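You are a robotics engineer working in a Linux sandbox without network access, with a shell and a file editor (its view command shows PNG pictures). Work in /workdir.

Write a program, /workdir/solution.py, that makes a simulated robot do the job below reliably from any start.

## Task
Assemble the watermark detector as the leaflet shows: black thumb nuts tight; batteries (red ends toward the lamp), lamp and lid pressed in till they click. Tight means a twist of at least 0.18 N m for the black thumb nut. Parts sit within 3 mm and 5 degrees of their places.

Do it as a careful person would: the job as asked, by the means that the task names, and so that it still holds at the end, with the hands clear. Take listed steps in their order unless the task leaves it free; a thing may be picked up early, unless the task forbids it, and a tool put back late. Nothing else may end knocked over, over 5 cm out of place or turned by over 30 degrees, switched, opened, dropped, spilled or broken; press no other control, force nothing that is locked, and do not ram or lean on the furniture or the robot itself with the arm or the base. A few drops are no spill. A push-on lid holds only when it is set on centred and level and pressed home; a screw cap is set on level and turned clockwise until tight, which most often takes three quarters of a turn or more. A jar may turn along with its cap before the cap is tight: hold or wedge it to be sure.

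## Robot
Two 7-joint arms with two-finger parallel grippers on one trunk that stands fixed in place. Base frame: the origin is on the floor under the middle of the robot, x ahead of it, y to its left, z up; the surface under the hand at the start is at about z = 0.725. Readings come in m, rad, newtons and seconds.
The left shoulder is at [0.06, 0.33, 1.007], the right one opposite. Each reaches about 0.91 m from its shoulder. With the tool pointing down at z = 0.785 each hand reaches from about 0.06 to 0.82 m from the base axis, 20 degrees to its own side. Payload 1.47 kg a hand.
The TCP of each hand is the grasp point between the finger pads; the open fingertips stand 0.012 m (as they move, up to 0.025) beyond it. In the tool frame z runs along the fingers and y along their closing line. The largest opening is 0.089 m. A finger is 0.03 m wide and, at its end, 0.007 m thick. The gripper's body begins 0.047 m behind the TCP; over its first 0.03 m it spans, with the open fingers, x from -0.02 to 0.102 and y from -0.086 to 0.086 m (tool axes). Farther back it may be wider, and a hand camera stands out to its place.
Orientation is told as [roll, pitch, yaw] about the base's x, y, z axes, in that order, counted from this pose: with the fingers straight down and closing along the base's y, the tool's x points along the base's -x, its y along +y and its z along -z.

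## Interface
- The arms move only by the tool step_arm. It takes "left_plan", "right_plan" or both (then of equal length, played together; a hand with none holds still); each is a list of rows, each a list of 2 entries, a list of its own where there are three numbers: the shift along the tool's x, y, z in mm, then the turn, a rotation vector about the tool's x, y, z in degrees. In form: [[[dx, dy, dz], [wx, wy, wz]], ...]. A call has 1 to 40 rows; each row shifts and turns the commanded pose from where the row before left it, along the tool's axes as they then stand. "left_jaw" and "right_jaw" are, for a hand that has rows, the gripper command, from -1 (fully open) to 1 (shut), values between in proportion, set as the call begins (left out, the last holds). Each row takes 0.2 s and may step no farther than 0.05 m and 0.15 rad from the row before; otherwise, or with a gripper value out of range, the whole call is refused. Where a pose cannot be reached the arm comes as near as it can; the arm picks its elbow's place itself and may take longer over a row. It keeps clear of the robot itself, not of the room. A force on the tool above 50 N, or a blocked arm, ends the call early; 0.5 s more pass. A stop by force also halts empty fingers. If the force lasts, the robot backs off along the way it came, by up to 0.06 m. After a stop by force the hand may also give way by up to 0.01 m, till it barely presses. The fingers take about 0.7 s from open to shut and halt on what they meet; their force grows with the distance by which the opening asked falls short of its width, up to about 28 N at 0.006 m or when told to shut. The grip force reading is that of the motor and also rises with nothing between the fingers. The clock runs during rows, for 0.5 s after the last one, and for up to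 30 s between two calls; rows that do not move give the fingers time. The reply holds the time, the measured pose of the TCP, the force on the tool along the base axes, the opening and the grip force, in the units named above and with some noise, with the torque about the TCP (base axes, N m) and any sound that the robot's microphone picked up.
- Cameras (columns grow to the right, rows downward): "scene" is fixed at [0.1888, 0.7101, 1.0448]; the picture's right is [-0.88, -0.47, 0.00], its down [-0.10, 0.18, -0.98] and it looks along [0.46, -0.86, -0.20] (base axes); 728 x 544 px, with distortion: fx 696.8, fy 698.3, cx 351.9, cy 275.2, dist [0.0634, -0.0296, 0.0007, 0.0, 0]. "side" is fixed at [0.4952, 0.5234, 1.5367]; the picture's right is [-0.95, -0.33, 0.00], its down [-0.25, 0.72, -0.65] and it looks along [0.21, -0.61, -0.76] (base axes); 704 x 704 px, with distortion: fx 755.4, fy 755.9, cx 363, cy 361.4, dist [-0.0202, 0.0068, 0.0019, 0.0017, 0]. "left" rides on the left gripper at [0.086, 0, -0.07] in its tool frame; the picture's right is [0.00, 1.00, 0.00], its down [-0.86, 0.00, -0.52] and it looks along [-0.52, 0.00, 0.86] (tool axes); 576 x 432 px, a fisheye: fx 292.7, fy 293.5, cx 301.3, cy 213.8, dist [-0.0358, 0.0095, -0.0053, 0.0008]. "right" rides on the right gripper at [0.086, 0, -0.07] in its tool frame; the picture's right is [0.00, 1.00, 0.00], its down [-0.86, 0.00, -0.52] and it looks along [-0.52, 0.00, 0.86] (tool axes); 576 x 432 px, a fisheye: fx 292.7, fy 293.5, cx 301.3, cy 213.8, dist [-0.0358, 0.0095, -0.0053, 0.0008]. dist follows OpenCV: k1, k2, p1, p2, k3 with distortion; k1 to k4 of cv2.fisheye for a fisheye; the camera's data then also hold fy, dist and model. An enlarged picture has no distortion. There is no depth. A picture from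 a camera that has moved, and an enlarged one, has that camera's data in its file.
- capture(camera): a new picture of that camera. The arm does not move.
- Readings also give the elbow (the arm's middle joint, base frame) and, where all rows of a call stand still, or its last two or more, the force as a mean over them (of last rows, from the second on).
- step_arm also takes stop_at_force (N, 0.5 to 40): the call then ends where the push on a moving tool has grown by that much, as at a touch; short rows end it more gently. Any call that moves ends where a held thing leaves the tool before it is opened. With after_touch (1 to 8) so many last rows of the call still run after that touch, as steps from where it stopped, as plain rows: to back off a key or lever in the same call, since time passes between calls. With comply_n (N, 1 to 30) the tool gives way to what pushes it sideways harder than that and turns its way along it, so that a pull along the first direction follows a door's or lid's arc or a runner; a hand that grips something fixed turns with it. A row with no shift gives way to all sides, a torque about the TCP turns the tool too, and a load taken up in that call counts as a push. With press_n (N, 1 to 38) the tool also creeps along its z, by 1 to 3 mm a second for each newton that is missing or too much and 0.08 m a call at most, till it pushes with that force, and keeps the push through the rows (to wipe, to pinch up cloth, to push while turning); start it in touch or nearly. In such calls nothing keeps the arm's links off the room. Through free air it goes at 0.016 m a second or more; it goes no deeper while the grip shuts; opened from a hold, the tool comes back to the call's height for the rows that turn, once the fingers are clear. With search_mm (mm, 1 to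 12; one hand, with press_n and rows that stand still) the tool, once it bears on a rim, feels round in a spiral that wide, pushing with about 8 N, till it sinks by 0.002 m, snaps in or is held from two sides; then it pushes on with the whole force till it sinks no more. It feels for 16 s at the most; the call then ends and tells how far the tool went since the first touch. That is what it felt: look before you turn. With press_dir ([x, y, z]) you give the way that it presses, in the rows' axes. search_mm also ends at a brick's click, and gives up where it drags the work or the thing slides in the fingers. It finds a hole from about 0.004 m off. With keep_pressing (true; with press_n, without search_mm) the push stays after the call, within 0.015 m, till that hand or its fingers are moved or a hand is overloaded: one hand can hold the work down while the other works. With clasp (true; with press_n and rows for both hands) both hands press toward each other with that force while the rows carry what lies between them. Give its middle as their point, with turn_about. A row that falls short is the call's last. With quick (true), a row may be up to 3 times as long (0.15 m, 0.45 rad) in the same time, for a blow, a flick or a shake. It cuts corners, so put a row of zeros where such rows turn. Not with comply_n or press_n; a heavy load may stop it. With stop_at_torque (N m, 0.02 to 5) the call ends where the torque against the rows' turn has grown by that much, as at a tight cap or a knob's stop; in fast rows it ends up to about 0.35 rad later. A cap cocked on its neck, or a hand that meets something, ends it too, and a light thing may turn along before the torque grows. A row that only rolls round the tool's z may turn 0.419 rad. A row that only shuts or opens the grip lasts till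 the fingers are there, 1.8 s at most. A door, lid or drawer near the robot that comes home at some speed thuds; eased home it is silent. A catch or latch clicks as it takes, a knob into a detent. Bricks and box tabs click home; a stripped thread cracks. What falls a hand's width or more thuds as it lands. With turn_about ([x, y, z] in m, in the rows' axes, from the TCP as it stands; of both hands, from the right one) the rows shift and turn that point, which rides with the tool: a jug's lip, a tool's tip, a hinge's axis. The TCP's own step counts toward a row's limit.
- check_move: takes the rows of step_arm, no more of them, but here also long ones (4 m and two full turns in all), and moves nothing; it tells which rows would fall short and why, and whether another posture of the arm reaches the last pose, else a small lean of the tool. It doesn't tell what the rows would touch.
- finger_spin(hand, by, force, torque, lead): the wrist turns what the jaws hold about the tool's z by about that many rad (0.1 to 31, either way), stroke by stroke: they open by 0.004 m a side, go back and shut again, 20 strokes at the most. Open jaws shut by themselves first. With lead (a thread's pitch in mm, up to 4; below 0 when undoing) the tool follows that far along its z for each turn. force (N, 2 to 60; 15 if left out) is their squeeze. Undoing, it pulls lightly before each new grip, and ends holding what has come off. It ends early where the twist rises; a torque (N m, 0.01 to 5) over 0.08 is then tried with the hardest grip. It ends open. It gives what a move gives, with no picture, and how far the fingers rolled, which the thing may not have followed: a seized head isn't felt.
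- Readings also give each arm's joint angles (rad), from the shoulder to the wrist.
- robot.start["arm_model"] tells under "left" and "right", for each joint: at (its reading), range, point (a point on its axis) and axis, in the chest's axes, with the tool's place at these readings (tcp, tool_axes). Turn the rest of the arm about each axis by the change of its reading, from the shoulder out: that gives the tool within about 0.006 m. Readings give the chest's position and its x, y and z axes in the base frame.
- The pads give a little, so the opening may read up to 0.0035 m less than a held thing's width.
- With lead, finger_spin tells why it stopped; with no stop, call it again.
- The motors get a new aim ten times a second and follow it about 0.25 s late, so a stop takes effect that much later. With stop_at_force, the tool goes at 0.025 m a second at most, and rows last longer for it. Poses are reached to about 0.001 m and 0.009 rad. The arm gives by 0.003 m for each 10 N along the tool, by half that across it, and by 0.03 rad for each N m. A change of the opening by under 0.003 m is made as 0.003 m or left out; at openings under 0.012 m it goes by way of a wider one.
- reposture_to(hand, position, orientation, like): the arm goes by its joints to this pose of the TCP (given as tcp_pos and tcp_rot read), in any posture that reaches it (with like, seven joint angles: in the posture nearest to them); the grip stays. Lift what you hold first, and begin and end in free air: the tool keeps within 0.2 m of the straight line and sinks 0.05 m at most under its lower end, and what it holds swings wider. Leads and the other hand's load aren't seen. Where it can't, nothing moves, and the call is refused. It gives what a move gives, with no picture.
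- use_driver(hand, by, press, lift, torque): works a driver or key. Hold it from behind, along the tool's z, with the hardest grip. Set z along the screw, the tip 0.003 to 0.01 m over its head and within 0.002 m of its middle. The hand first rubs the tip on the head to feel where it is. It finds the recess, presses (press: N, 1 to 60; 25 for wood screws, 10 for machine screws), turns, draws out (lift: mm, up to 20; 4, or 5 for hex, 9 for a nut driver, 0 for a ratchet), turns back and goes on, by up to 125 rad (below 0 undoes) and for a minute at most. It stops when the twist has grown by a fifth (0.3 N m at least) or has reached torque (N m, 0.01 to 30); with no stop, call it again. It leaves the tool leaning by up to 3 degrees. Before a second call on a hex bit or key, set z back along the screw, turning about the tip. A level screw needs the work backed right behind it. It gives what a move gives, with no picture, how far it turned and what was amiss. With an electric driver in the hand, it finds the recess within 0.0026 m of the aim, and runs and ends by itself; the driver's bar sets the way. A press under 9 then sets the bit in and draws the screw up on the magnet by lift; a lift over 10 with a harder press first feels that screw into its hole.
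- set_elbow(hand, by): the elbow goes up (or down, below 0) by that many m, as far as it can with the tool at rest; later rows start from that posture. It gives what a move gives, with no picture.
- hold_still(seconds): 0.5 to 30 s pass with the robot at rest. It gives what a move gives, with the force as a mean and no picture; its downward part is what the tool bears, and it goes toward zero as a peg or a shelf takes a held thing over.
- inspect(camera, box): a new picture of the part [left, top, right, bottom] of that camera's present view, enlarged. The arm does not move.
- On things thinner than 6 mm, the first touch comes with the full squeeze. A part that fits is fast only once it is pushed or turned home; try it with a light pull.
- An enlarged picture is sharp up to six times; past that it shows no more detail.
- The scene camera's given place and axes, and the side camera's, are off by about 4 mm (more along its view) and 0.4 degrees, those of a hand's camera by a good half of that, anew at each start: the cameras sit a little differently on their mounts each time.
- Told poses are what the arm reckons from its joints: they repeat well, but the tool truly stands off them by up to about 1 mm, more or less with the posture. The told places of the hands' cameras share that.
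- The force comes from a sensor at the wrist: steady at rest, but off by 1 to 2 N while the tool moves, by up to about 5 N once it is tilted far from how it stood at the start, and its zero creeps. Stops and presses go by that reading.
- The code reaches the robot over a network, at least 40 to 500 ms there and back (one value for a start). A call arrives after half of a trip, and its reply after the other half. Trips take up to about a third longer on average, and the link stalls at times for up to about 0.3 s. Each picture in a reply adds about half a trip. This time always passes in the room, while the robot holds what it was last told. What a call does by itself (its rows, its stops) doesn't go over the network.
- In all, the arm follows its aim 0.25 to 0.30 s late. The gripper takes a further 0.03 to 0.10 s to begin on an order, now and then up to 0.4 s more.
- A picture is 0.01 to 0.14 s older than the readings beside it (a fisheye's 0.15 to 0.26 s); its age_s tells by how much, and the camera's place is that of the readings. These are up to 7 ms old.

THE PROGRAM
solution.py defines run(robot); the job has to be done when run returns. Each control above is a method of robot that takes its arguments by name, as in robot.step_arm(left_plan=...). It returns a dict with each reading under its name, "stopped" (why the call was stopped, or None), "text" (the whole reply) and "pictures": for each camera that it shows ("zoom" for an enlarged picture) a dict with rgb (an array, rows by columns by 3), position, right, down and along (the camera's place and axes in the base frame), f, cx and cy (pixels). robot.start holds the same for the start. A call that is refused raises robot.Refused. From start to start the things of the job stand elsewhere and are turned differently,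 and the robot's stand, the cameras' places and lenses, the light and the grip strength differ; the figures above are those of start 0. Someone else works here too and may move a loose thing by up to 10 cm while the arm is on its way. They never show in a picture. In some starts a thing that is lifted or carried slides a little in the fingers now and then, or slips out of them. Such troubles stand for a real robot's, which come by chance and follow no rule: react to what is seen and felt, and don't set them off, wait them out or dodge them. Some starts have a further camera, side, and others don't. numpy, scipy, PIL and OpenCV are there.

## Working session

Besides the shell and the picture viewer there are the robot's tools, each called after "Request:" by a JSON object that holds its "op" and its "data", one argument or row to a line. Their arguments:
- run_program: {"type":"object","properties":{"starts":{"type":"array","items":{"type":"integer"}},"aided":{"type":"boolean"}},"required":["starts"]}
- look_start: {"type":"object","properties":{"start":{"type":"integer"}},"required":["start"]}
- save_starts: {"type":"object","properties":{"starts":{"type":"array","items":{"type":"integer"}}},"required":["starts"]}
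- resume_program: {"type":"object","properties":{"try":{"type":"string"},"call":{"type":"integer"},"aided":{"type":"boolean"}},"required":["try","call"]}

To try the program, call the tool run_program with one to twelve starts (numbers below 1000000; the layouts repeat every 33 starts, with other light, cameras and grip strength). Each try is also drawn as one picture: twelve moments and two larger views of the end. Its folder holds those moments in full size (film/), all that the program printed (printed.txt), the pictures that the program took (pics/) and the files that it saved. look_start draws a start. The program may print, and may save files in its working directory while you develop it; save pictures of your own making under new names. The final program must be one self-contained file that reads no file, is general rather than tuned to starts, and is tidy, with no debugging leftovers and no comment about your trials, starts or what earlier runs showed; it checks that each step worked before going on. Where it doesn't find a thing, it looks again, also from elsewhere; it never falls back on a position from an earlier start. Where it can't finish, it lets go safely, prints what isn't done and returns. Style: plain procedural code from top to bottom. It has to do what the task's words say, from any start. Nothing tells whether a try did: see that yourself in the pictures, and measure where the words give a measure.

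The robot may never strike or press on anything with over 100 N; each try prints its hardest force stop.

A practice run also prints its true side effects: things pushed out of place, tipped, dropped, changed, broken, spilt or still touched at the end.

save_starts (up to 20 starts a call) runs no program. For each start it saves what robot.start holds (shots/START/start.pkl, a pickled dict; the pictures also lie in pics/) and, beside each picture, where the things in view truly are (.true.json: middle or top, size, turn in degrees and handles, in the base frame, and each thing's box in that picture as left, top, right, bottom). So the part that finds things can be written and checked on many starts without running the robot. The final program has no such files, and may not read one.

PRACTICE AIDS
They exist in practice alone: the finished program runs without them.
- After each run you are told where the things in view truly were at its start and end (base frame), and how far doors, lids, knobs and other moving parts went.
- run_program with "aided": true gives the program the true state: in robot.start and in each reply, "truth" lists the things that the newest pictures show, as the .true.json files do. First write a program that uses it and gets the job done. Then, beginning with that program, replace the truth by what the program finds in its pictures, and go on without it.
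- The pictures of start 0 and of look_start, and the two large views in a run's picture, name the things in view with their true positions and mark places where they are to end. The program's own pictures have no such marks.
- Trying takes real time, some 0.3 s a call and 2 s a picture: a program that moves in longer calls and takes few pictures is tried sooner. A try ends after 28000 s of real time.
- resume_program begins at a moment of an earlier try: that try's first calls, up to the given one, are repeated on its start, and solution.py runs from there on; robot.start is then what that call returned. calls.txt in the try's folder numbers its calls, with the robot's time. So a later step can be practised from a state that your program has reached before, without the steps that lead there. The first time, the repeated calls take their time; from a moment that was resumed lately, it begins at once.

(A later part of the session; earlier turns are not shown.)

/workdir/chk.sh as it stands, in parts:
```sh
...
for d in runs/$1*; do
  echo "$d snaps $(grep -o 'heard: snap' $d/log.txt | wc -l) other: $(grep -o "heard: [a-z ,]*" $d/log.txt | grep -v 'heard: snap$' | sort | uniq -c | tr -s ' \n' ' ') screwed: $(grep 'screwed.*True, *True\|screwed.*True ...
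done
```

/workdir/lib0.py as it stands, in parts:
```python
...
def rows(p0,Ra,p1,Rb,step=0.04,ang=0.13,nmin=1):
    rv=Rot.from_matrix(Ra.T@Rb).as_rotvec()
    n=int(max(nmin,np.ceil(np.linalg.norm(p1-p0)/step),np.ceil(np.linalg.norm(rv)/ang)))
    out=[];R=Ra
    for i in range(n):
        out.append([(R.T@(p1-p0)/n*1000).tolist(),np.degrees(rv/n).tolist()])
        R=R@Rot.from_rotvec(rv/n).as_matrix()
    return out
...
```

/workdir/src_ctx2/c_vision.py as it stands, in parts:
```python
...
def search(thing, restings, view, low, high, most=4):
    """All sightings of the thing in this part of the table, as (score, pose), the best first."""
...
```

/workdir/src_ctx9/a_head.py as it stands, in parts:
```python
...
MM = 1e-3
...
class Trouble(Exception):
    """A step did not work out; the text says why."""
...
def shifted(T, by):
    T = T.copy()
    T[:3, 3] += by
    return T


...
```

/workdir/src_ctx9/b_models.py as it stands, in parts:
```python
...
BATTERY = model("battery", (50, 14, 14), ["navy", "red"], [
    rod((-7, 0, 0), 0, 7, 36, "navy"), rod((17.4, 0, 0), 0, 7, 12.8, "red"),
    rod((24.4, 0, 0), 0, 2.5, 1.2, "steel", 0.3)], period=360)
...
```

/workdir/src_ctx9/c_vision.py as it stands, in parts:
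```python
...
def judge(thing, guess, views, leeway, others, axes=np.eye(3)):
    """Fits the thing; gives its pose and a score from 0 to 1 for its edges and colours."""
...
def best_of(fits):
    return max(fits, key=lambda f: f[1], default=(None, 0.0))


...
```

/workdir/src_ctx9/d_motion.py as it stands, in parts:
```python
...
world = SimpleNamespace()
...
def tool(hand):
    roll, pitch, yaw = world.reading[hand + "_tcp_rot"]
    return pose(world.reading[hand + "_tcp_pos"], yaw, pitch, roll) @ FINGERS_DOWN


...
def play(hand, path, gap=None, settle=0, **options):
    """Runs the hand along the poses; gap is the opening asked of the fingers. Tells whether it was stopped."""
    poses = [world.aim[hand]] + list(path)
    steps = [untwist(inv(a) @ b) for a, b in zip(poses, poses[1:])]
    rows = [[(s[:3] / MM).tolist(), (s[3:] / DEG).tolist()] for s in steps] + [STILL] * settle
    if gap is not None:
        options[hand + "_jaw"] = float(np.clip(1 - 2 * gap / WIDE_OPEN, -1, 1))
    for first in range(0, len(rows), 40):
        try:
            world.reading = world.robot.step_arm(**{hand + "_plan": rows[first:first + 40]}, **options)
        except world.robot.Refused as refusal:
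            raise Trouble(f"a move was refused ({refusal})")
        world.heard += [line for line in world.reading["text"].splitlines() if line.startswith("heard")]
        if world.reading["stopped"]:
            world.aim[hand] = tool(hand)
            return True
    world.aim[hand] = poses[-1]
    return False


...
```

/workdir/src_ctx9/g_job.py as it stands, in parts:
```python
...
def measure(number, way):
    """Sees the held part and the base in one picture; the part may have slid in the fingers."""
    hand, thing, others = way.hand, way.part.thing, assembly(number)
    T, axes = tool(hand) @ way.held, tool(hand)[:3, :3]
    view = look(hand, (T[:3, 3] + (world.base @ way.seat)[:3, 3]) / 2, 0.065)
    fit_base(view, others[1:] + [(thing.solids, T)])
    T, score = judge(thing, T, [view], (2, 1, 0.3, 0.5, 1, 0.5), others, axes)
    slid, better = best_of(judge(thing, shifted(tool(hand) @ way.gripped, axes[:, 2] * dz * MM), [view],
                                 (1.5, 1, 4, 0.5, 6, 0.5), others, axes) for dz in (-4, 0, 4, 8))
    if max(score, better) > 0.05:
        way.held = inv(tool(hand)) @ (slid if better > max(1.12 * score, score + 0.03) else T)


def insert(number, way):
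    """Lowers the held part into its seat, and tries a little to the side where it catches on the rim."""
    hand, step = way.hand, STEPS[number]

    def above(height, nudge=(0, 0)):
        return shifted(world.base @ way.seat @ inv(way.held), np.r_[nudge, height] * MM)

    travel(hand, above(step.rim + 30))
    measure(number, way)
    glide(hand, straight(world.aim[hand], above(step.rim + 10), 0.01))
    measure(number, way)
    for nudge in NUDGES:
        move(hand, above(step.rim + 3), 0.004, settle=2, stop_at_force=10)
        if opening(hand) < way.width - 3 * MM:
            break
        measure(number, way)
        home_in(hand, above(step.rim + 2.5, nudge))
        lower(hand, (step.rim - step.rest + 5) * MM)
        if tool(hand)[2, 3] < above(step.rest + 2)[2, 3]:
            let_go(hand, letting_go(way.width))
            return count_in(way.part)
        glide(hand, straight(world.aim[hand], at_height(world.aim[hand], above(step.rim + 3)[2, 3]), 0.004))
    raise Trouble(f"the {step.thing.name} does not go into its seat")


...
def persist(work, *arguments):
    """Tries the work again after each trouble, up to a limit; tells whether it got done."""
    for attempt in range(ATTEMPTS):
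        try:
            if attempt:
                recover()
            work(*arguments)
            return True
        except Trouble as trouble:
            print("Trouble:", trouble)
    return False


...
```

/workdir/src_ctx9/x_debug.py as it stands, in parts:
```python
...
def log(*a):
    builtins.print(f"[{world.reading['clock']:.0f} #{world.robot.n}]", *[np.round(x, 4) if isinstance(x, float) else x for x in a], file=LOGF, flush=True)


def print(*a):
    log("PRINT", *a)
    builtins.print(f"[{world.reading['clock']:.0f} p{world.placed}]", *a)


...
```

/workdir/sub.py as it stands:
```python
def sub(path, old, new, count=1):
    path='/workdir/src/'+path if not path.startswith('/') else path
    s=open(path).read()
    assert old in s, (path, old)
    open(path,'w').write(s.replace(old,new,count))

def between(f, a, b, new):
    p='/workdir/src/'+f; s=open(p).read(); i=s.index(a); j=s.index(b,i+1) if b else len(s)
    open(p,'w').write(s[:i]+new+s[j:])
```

View /tmp/m.png

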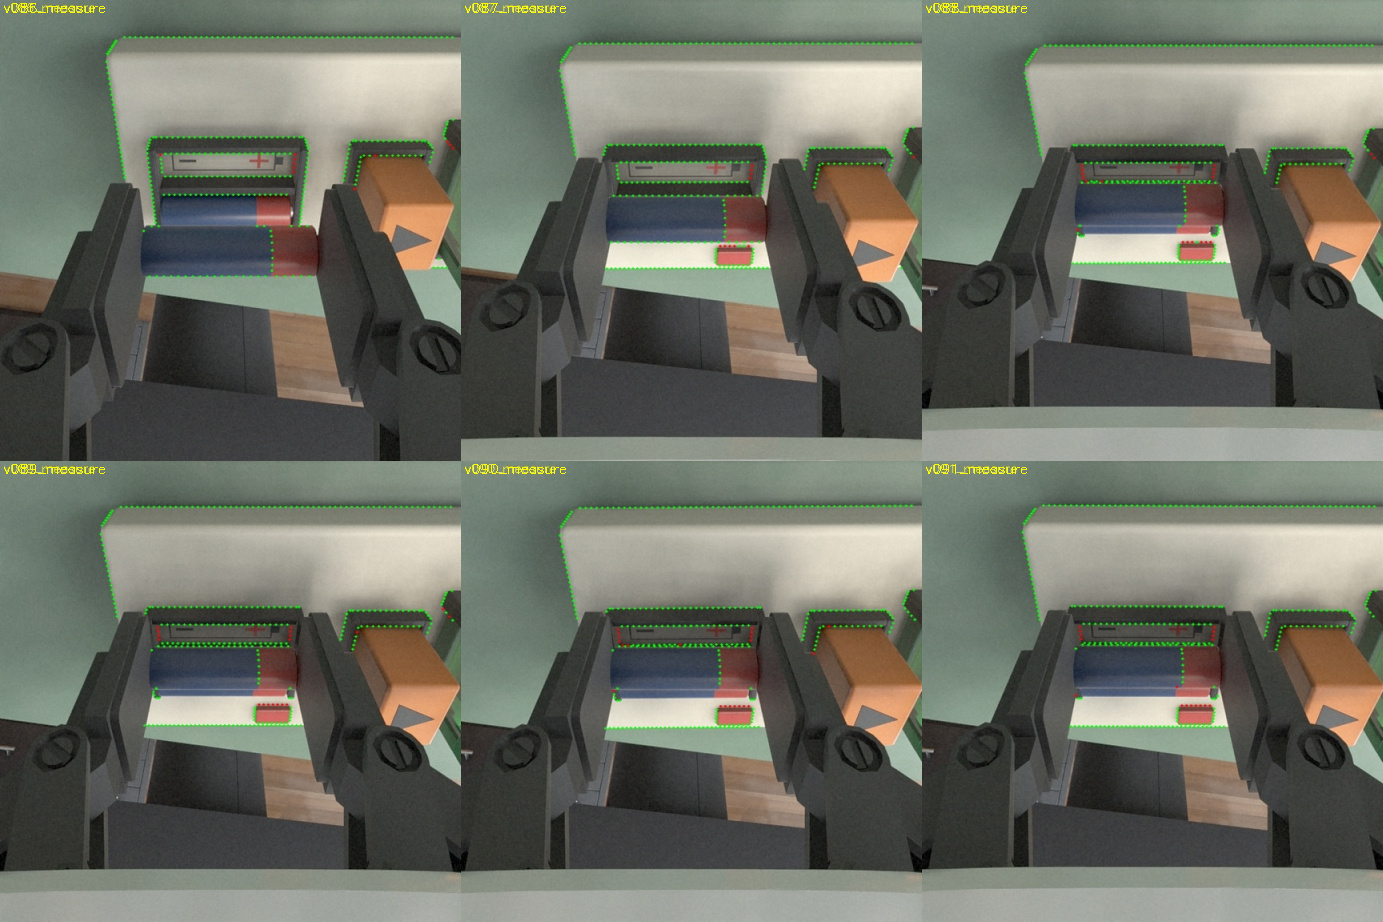

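```bash
cd /workdir && cat > /tmp/e1.py <<'EOF'
from sub import *
sub('g_job.py', '''    slid, better = best_of(judge(thing, shifted(tool(hand) @ way.gripped, axes[:, 2] * dz * MM), [view],
                                 (1.5, 1, 4, 0.5, 6, 0.5), others, axes) for dz in (-4, 0, 4, 8))
''', '''    slides = [judge(thing, shifted(tool(hand) @ way.gripped, axes[:, 2] * dz * MM), [view], (1.5, 1, 4, 0.5, 6, 0.5),
                    others, axes) for dz in (-4, 0, 4, 8)]
    slid, better = max(slides, key=lambda found: found[1] * (1 - 0.02 * norm(found[0][:3, 3] - T[:3, 3]) / MM))
''')
sub('g_job.py', "if tool(hand)[2, 3] < above(step.rest + 2)[2, 3]:", "if tool(hand)[2, 3] < above(step.rest + 2 + (step.thing is BATTERY))[2, 3]:")
EOF
PYTHONPATH=. python3 /tmp/e1.py; grep -h 'measure v' runs/03[4678]*/log.txt | sed 's/np.float64//g; s/array//g; s/  */ /g' | python3 -c "
import sys,re,collections
d=collections.defaultdict(list)
for l in sys.stdin:
    m=re.search(r'_measure ([a-z ]+) \[.*held \[([^]]*)\]',l)
    if m: d[m[1]].append([float(x) for x in m[2].split()])
import numpy as np
np.set_printoptions(precision=1,suppress=True,linewidth=200)
for k,v in d.items():
    v=np.array(v); print(k,len(v),'z pct',np.percentile(v[:,2],[0,2,10,50,90,98,100]),'x',np.percentile(v[:,0],[0,2,50,98,100]),'ry',np.percentile(v[:,4],[0,2,98,100]))
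"
```

```text
(no output)
```

```bash
cd /workdir && cat > st1.py <<'EOF'
import sys,re,collections,glob
import numpy as np
d=collections.defaultdict(list)
for f in [f for r in sys.argv[1].split(',') for f in glob.glob(f'runs/{r}*/log.txt')]:
  for l in open(f):
    m=re.search(r'_measure ([a-z ]+?) +\[.*held \[([^]]*)\]',l)
    if m: d[m[1]].append([float(x) for x in m[2].split()])
np.set_printoptions(precision=1,suppress=True,linewidth=200)
for k,v in d.items():
    v=np.array(v); print(k,len(v),'z pct',np.percentile(v[:,2],[0,2,10,50,90,98,100]),'x',np.percentile(v[:,0],[0,2,50,98,100]),'ry',np.percentile(v[:,4],[0,2,98,100]))
EOF
python3 st1.py 034,036,037,038
```

```text
stamp plate 128 z pct [-1.2 -1.  -0.8 -0.2  0.3  1.9  3.7] x [-1.  -0.8  0.2  1.1  1.1] ry [-0.8 -0.5  0.4  0.5]
clear acrylic block 190 z pct [-2.9 -0.4  0.1  0.7  3.6 10.2 10.5] x [-4.2 -2.  -0.2  1.3  2.5] ry [-4.2 -2.9  2.6  6.1]
blue clamp frame 124 z pct [-0.6 -0.5 -0.3  0.4  0.9  5.   5.1] x [-1.1 -0.8  0.1  1.2  1.3] ry [-1.1 -0.9  0.7  0.9]
black thumb nut 255 z pct [-0.8 -0.7 -0.5 -0.1  0.5  0.8  0.9] x [-1.9 -1.5 -0.4  0.9  1.3] ry [-0.7 -0.5  0.8  1.2]
green filter slide 156 z pct [-1.7 -1.  -0.6  0.5  6.4  8.7  8.9] x [-2.2 -1.9  0.1  2.8  5.5] ry [-3.9 -2.1  3.7  3.9]
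orange lamp plug 147 z pct [-0.5 -0.4 -0.3  0.4  2.   4.9  5. ] x [-2.3 -2.1  0.1  2.   2.6] ry [-4.8 -3.9  3.9  4.3]
battery 290 z pct [-4.1 -4.  -1.8  0.1  0.8  2.3  3.6] x [-2.2 -1.7  0.3  2.5  3. ] ry [-0.3 -0.3  0.4  0.5]
grey battery lid 125 z pct [-0.6 -0.5 -0.3  0.3  1.   5.2  5.7] x [-3.9 -2.6 -0.3  1.2  1.5] ry [-0.9 -0.9  3.7  5.5]
```

```bash
cd /workdir && cat > st2.py <<'EOF'
import sys,re,collections,glob
d=collections.defaultdict(list)
for f in sorted(f for r in sys.argv[1].split(',') for f in glob.glob(f'runs/{r}*/log.txt')):
    n=0;name=None
    for l in open(f):
        m=re.search(r'_measure ([a-z ]+?) +\[',l)
        if m: n+=1;name=m[1]
        elif n and ('seat_height' in l or 'PRINT' in l):
            d[name].append((n-2,f[5:-8],'PRINT' in l)); n=0
for k,v in d.items():
    print(k,dict(sorted(collections.Counter(x[0] for x in v).items())),[x for x in v if x[0]>2])
EOF
python3 st2.py 034,036,037,038; grep -h 'seat_height' runs/03[478]*/log.txt | grep -o '_seat [a-z ]* \[[^]]*\]' | python3 -c "
import sys,collections,re
d=collections.defaultdict(list)
for l in sys.stdin:
    m=re.match(r'_seat ([a-z ]+?) +\[([^]]*)\]',l); d[m[1]].append(max(map(float,m[2].split())))
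for k,v in d.items(): print(k,len(v),sorted(v)[:6])
"; grep -c fathom runs/03[478]*/log.txt | tr '\n' ' '
```

```text
stamp plate {1: 38, 2: 2, 4: 1} [(4, '034_start135', False)]
clear acrylic block {1: 23, 2: 3, 4: 10, 6: 2, 7: 1, 10: 2} [(4, '034_start141', False), (10, '034_start150', False), (4, '034_start152', False), (4, '034_start153', False), (6, '036_start155', False), (4, '036_start163', False), (6, '036_start164', False), (4, '037_start155', False), (4, '037_start157', False), (7, '037_start166', False), (4, '037_start167', False), (4, '038_start175', False), (4, '038_start178', False), (10, '038_start181', False), (4, '038_start183', False)]
blue clamp frame {1: 40, 2: 1} []
black thumb nut {1: 75, 2: 6, 4: 1} [(4, '036_start158', False)]
green filter slide {1: 29, 2: 5, 4: 3, 6: 2, 13: 1} [(13, '034_start141', False), (4, '036_start159', False), (4, '036_start161', False), (6, '038_start173', False), (4, '038_start174', False), (6, '038_start176', False)]
orange lamp plug {1: 26, 2: 8, 4: 5, 5: 1} [(4, '034_start141', False), (4, '034_start150', False), (4, '036_start160', False), (5, '037_start171', False), (4, '038_start176', False), (4, '038_start181', False)]
battery {1: 78, 2: 2, 14: 3} [(14, '036_start154', True), (14, '036_start163', True), (14, '038_start181', True)]
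grey battery lid {1: 37, 2: 2, 4: 1} [(4, '036_start161', False)]
stamp plate 32 [0.82, 0.85, 0.85, 0.85, 0.87, 0.88]
clear acrylic block 32 [0.89, 0.89, 0.9, 0.9, 0.91, 0.92]
blue clamp frame 32 [0.8, 0.87, 0.9, 0.91, 0.91, 0.91]
black thumb nut 128 [0.63, 0.81, 0.81, 0.81, 0.82, 0.83]
green filter slide 32 [0.5, 0.54, 0.61, 0.63, 0.65, 0.65]
orange lamp plug 32 [0.68, 0.77, 0.8, 0.81, 0.82, 0.83]
battery 64 [0.74, 0.75, 0.77, 0.77, 0.78, 0.78]
grey battery lid 32 [0.68, 0.72, 0.79, 0.8, 0.8, 0.81]
runs/034_start133/log.txt:0 runs/034_start135/log.txt:2 runs/034_start141/log.txt:2 runs/034_start144/log.txt:0 runs/034_start147/log.txt:0 runs/034_start149/log.txt:0 runs/034_start150/log.txt:1 runs/034_start151/log.txt:0 runs/034_start152/log.txt:2 runs/034_start153/log.txt:2 runs/037_start155/log.txt:1 runs/037_start157/log.txt:2 runs/037_start165/log.txt:0 runs/037_start166/log.txt:1 runs/037_start167/log.txt:0 runs/037_start168/log.txt:0 runs/037_start169/log.txt:0 runs/037_start170/log.txt:1 runs/037_start171/log.txt:2 runs/037_start172/log.txt:0 runs/038_start173/log.txt:1 runs/038_start174/log.txt:0 runs/038_start175/log.txt:0 runs/038_start176/log.txt:1 runs/038_start177/log.txt:0 runs/038_start178/log.txt:1 runs/038_start179/log.txt:0 runs/038_start180/log.txt:1 runs/038_start181/log.txt:0 runs/038_start182/log.txt:0 runs/038_start183/log.txt:0 runs/038_start184/log.txt:3 
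```

```bash
cd /workdir && cat > st3.py <<'EOF'
import sys,re,collections,glob
import numpy as np
np.set_printoptions(precision=2,suppress=True,linewidth=200)
d=collections.defaultdict(list)
for f in sorted(f for r in sys.argv[1].split(',') for f in glob.glob(f'runs/{r}*/log.txt')):
    n=0;name=None;rows=[]
    for l in open(f):
        m=re.search(r'_measure ([a-z ]+?) +\[.*base \[([^]]*)\]',l)
        if m: n+=1;name=m[1];h=np.radians(float(m[2].split()[3]))
        elif n and 'lowered' in l:
            o=np.array(l.rsplit('[',1)[1].strip(' ]\n').split(),float); j7=float(re.search(r'j7 (\S+)',l)[1])
            w=np.array([[np.cos(h),-np.sin(h)],[np.sin(h),np.cos(h)]])@o[:2]
            rows.append(np.r_[w,o[2],j7,o[:2]])
        elif n and ('seat_height' in l or 'PRINT' in l):
            for k,r in enumerate(rows): d[name].append(np.r_[r,k,k==len(rows)-1])
            n=0;rows=[]
for k,v in d.items():
    v=np.array(v); first=v[v[:,6]<2]
    print(k)
    for ok in (0,1):
        s=first[first[:,7]==ok]
        if len(s): print('   ','ok  ' if ok else 'fail',len(s),'world',s[:,:2].mean(0),'sd',s[:,:2].std(0),'z',s[:,2].mean().round(1),'j7',np.percentile(s[:,3],[10,50,90]))
    s=v[(v[:,6]>=2)&(v[:,7]==1)]
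    if len(s): print('    later ok',len(s),s[:,:2].mean(0),s[:,:2].std(0))
EOF
python3 st3.py 034,036,037,038
```

```text
stamp plate
    fail 4 world [0.2  0.27] sd [0.16 0.27] z 14.1 j7 [0.15 1.86 2.18]
    ok   40 world [0.27 0.16] sd [0.25 0.29] z 0.6 j7 [-1.05  0.29  1.73]
    later ok 1 [-0.28 -0.16] [0. 0.]
clear acrylic block
    fail 33 world [-0.16  0.01] sd [0.36 0.4 ] z 5.5 j7 [-0.81  0.38  0.84]
    ok   26 world [0.1  0.18] sd [0.31 0.43] z -0.4 j7 [-1.91  0.54  1.77]
    later ok 15 [-0.36 -0.1 ] [0.45 0.42]
blue clamp frame
    fail 1 world [ 0.58 -0.27] sd [0. 0.] z 3.4 j7 [0.35 0.35 0.35]
    ok   41 world [0.32 0.26] sd [0.41 0.29] z 0.1 j7 [-1.67  0.38  1.92]
black thumb nut
    fail 8 world [0.45 0.34] sd [0.56 0.38] z 9.6 j7 [-2.1  -0.85  0.66]
    ok   81 world [ 0.19 -0.13] sd [0.33 0.36] z 5.6 j7 [-2.17 -1.27  2.04]
    later ok 1 [-0.86 -0.39] [0. 0.]
green filter slide
    fail 17 world [ 0.04 -0.08] sd [0.39 0.42] z 13.3 j7 [-2.27 -1.87  1.2 ]
    ok   34 world [ 0.17 -0.15] sd [0.27 0.27] z 0.4 j7 [-1.97 -0.03  1.02]
    later ok 6 [-0.53 -0.05] [0.22 1.19]
orange lamp plug
    fail 20 world [ 0.26 -0.14] sd [0.36 0.33] z 4.1 j7 [-1.9   0.35  1.65]
    ok   34 world [ 0.17 -0.18] sd [0.25 0.4 ] z 1.6 j7 [-2.49  0.27  1.35]
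    later ok 6 [ 0.07 -0.04] [0.3  0.39]
battery
    fail 8 world [0.36 0.18] sd [0.44 0.43] z 7.3 j7 [-2.37 -1.2   1.96]
    ok   80 world [ 0.25 -0.12] sd [0.44 0.44] z 5.1 j7 [-2.09 -0.19  1.96]
    later ok 3 [ 0.74 -1.33] [0.43 0.17]
grey battery lid
    fail 4 world [ 0.34 -0.06] sd [0.21 0.5 ] z 7.3 j7 [-1.53 -0.94  0.8 ]
    ok   39 world [ 0.27 -0.15] sd [0.21 0.32] z 1.2 j7 [-2.42  0.08  1.53]
    later ok 1 [-0.25  0.42] [0. 0.]
```

```bash
cd /workdir && cat > /tmp/e1.py <<'EOF'
from sub import *
sub('d_motion.py', '''        try:
            world.reading = world.robot.step_arm(**{hand + "_plan": rows[first:first + 40]}, **options)
        except world.robot.Refused as refusal:
            raise Trouble(f"a move was refused ({refusal})")
''', '''        world.reading = world.robot.step_arm(**{hand + "_plan": rows[first:first + 40]}, **options)
''')
sub('g_job.py', '''        except Trouble as trouble:
            print("Trouble:", trouble)
    return False
''', '''        except (Trouble, world.robot.Refused, ValueError) as trouble:
            print("Trouble:", trouble)
    return False
''')
EOF
PYTHONPATH=. python3 /tmp/e1.py; ./build.sh
```

```text
(no output)
```

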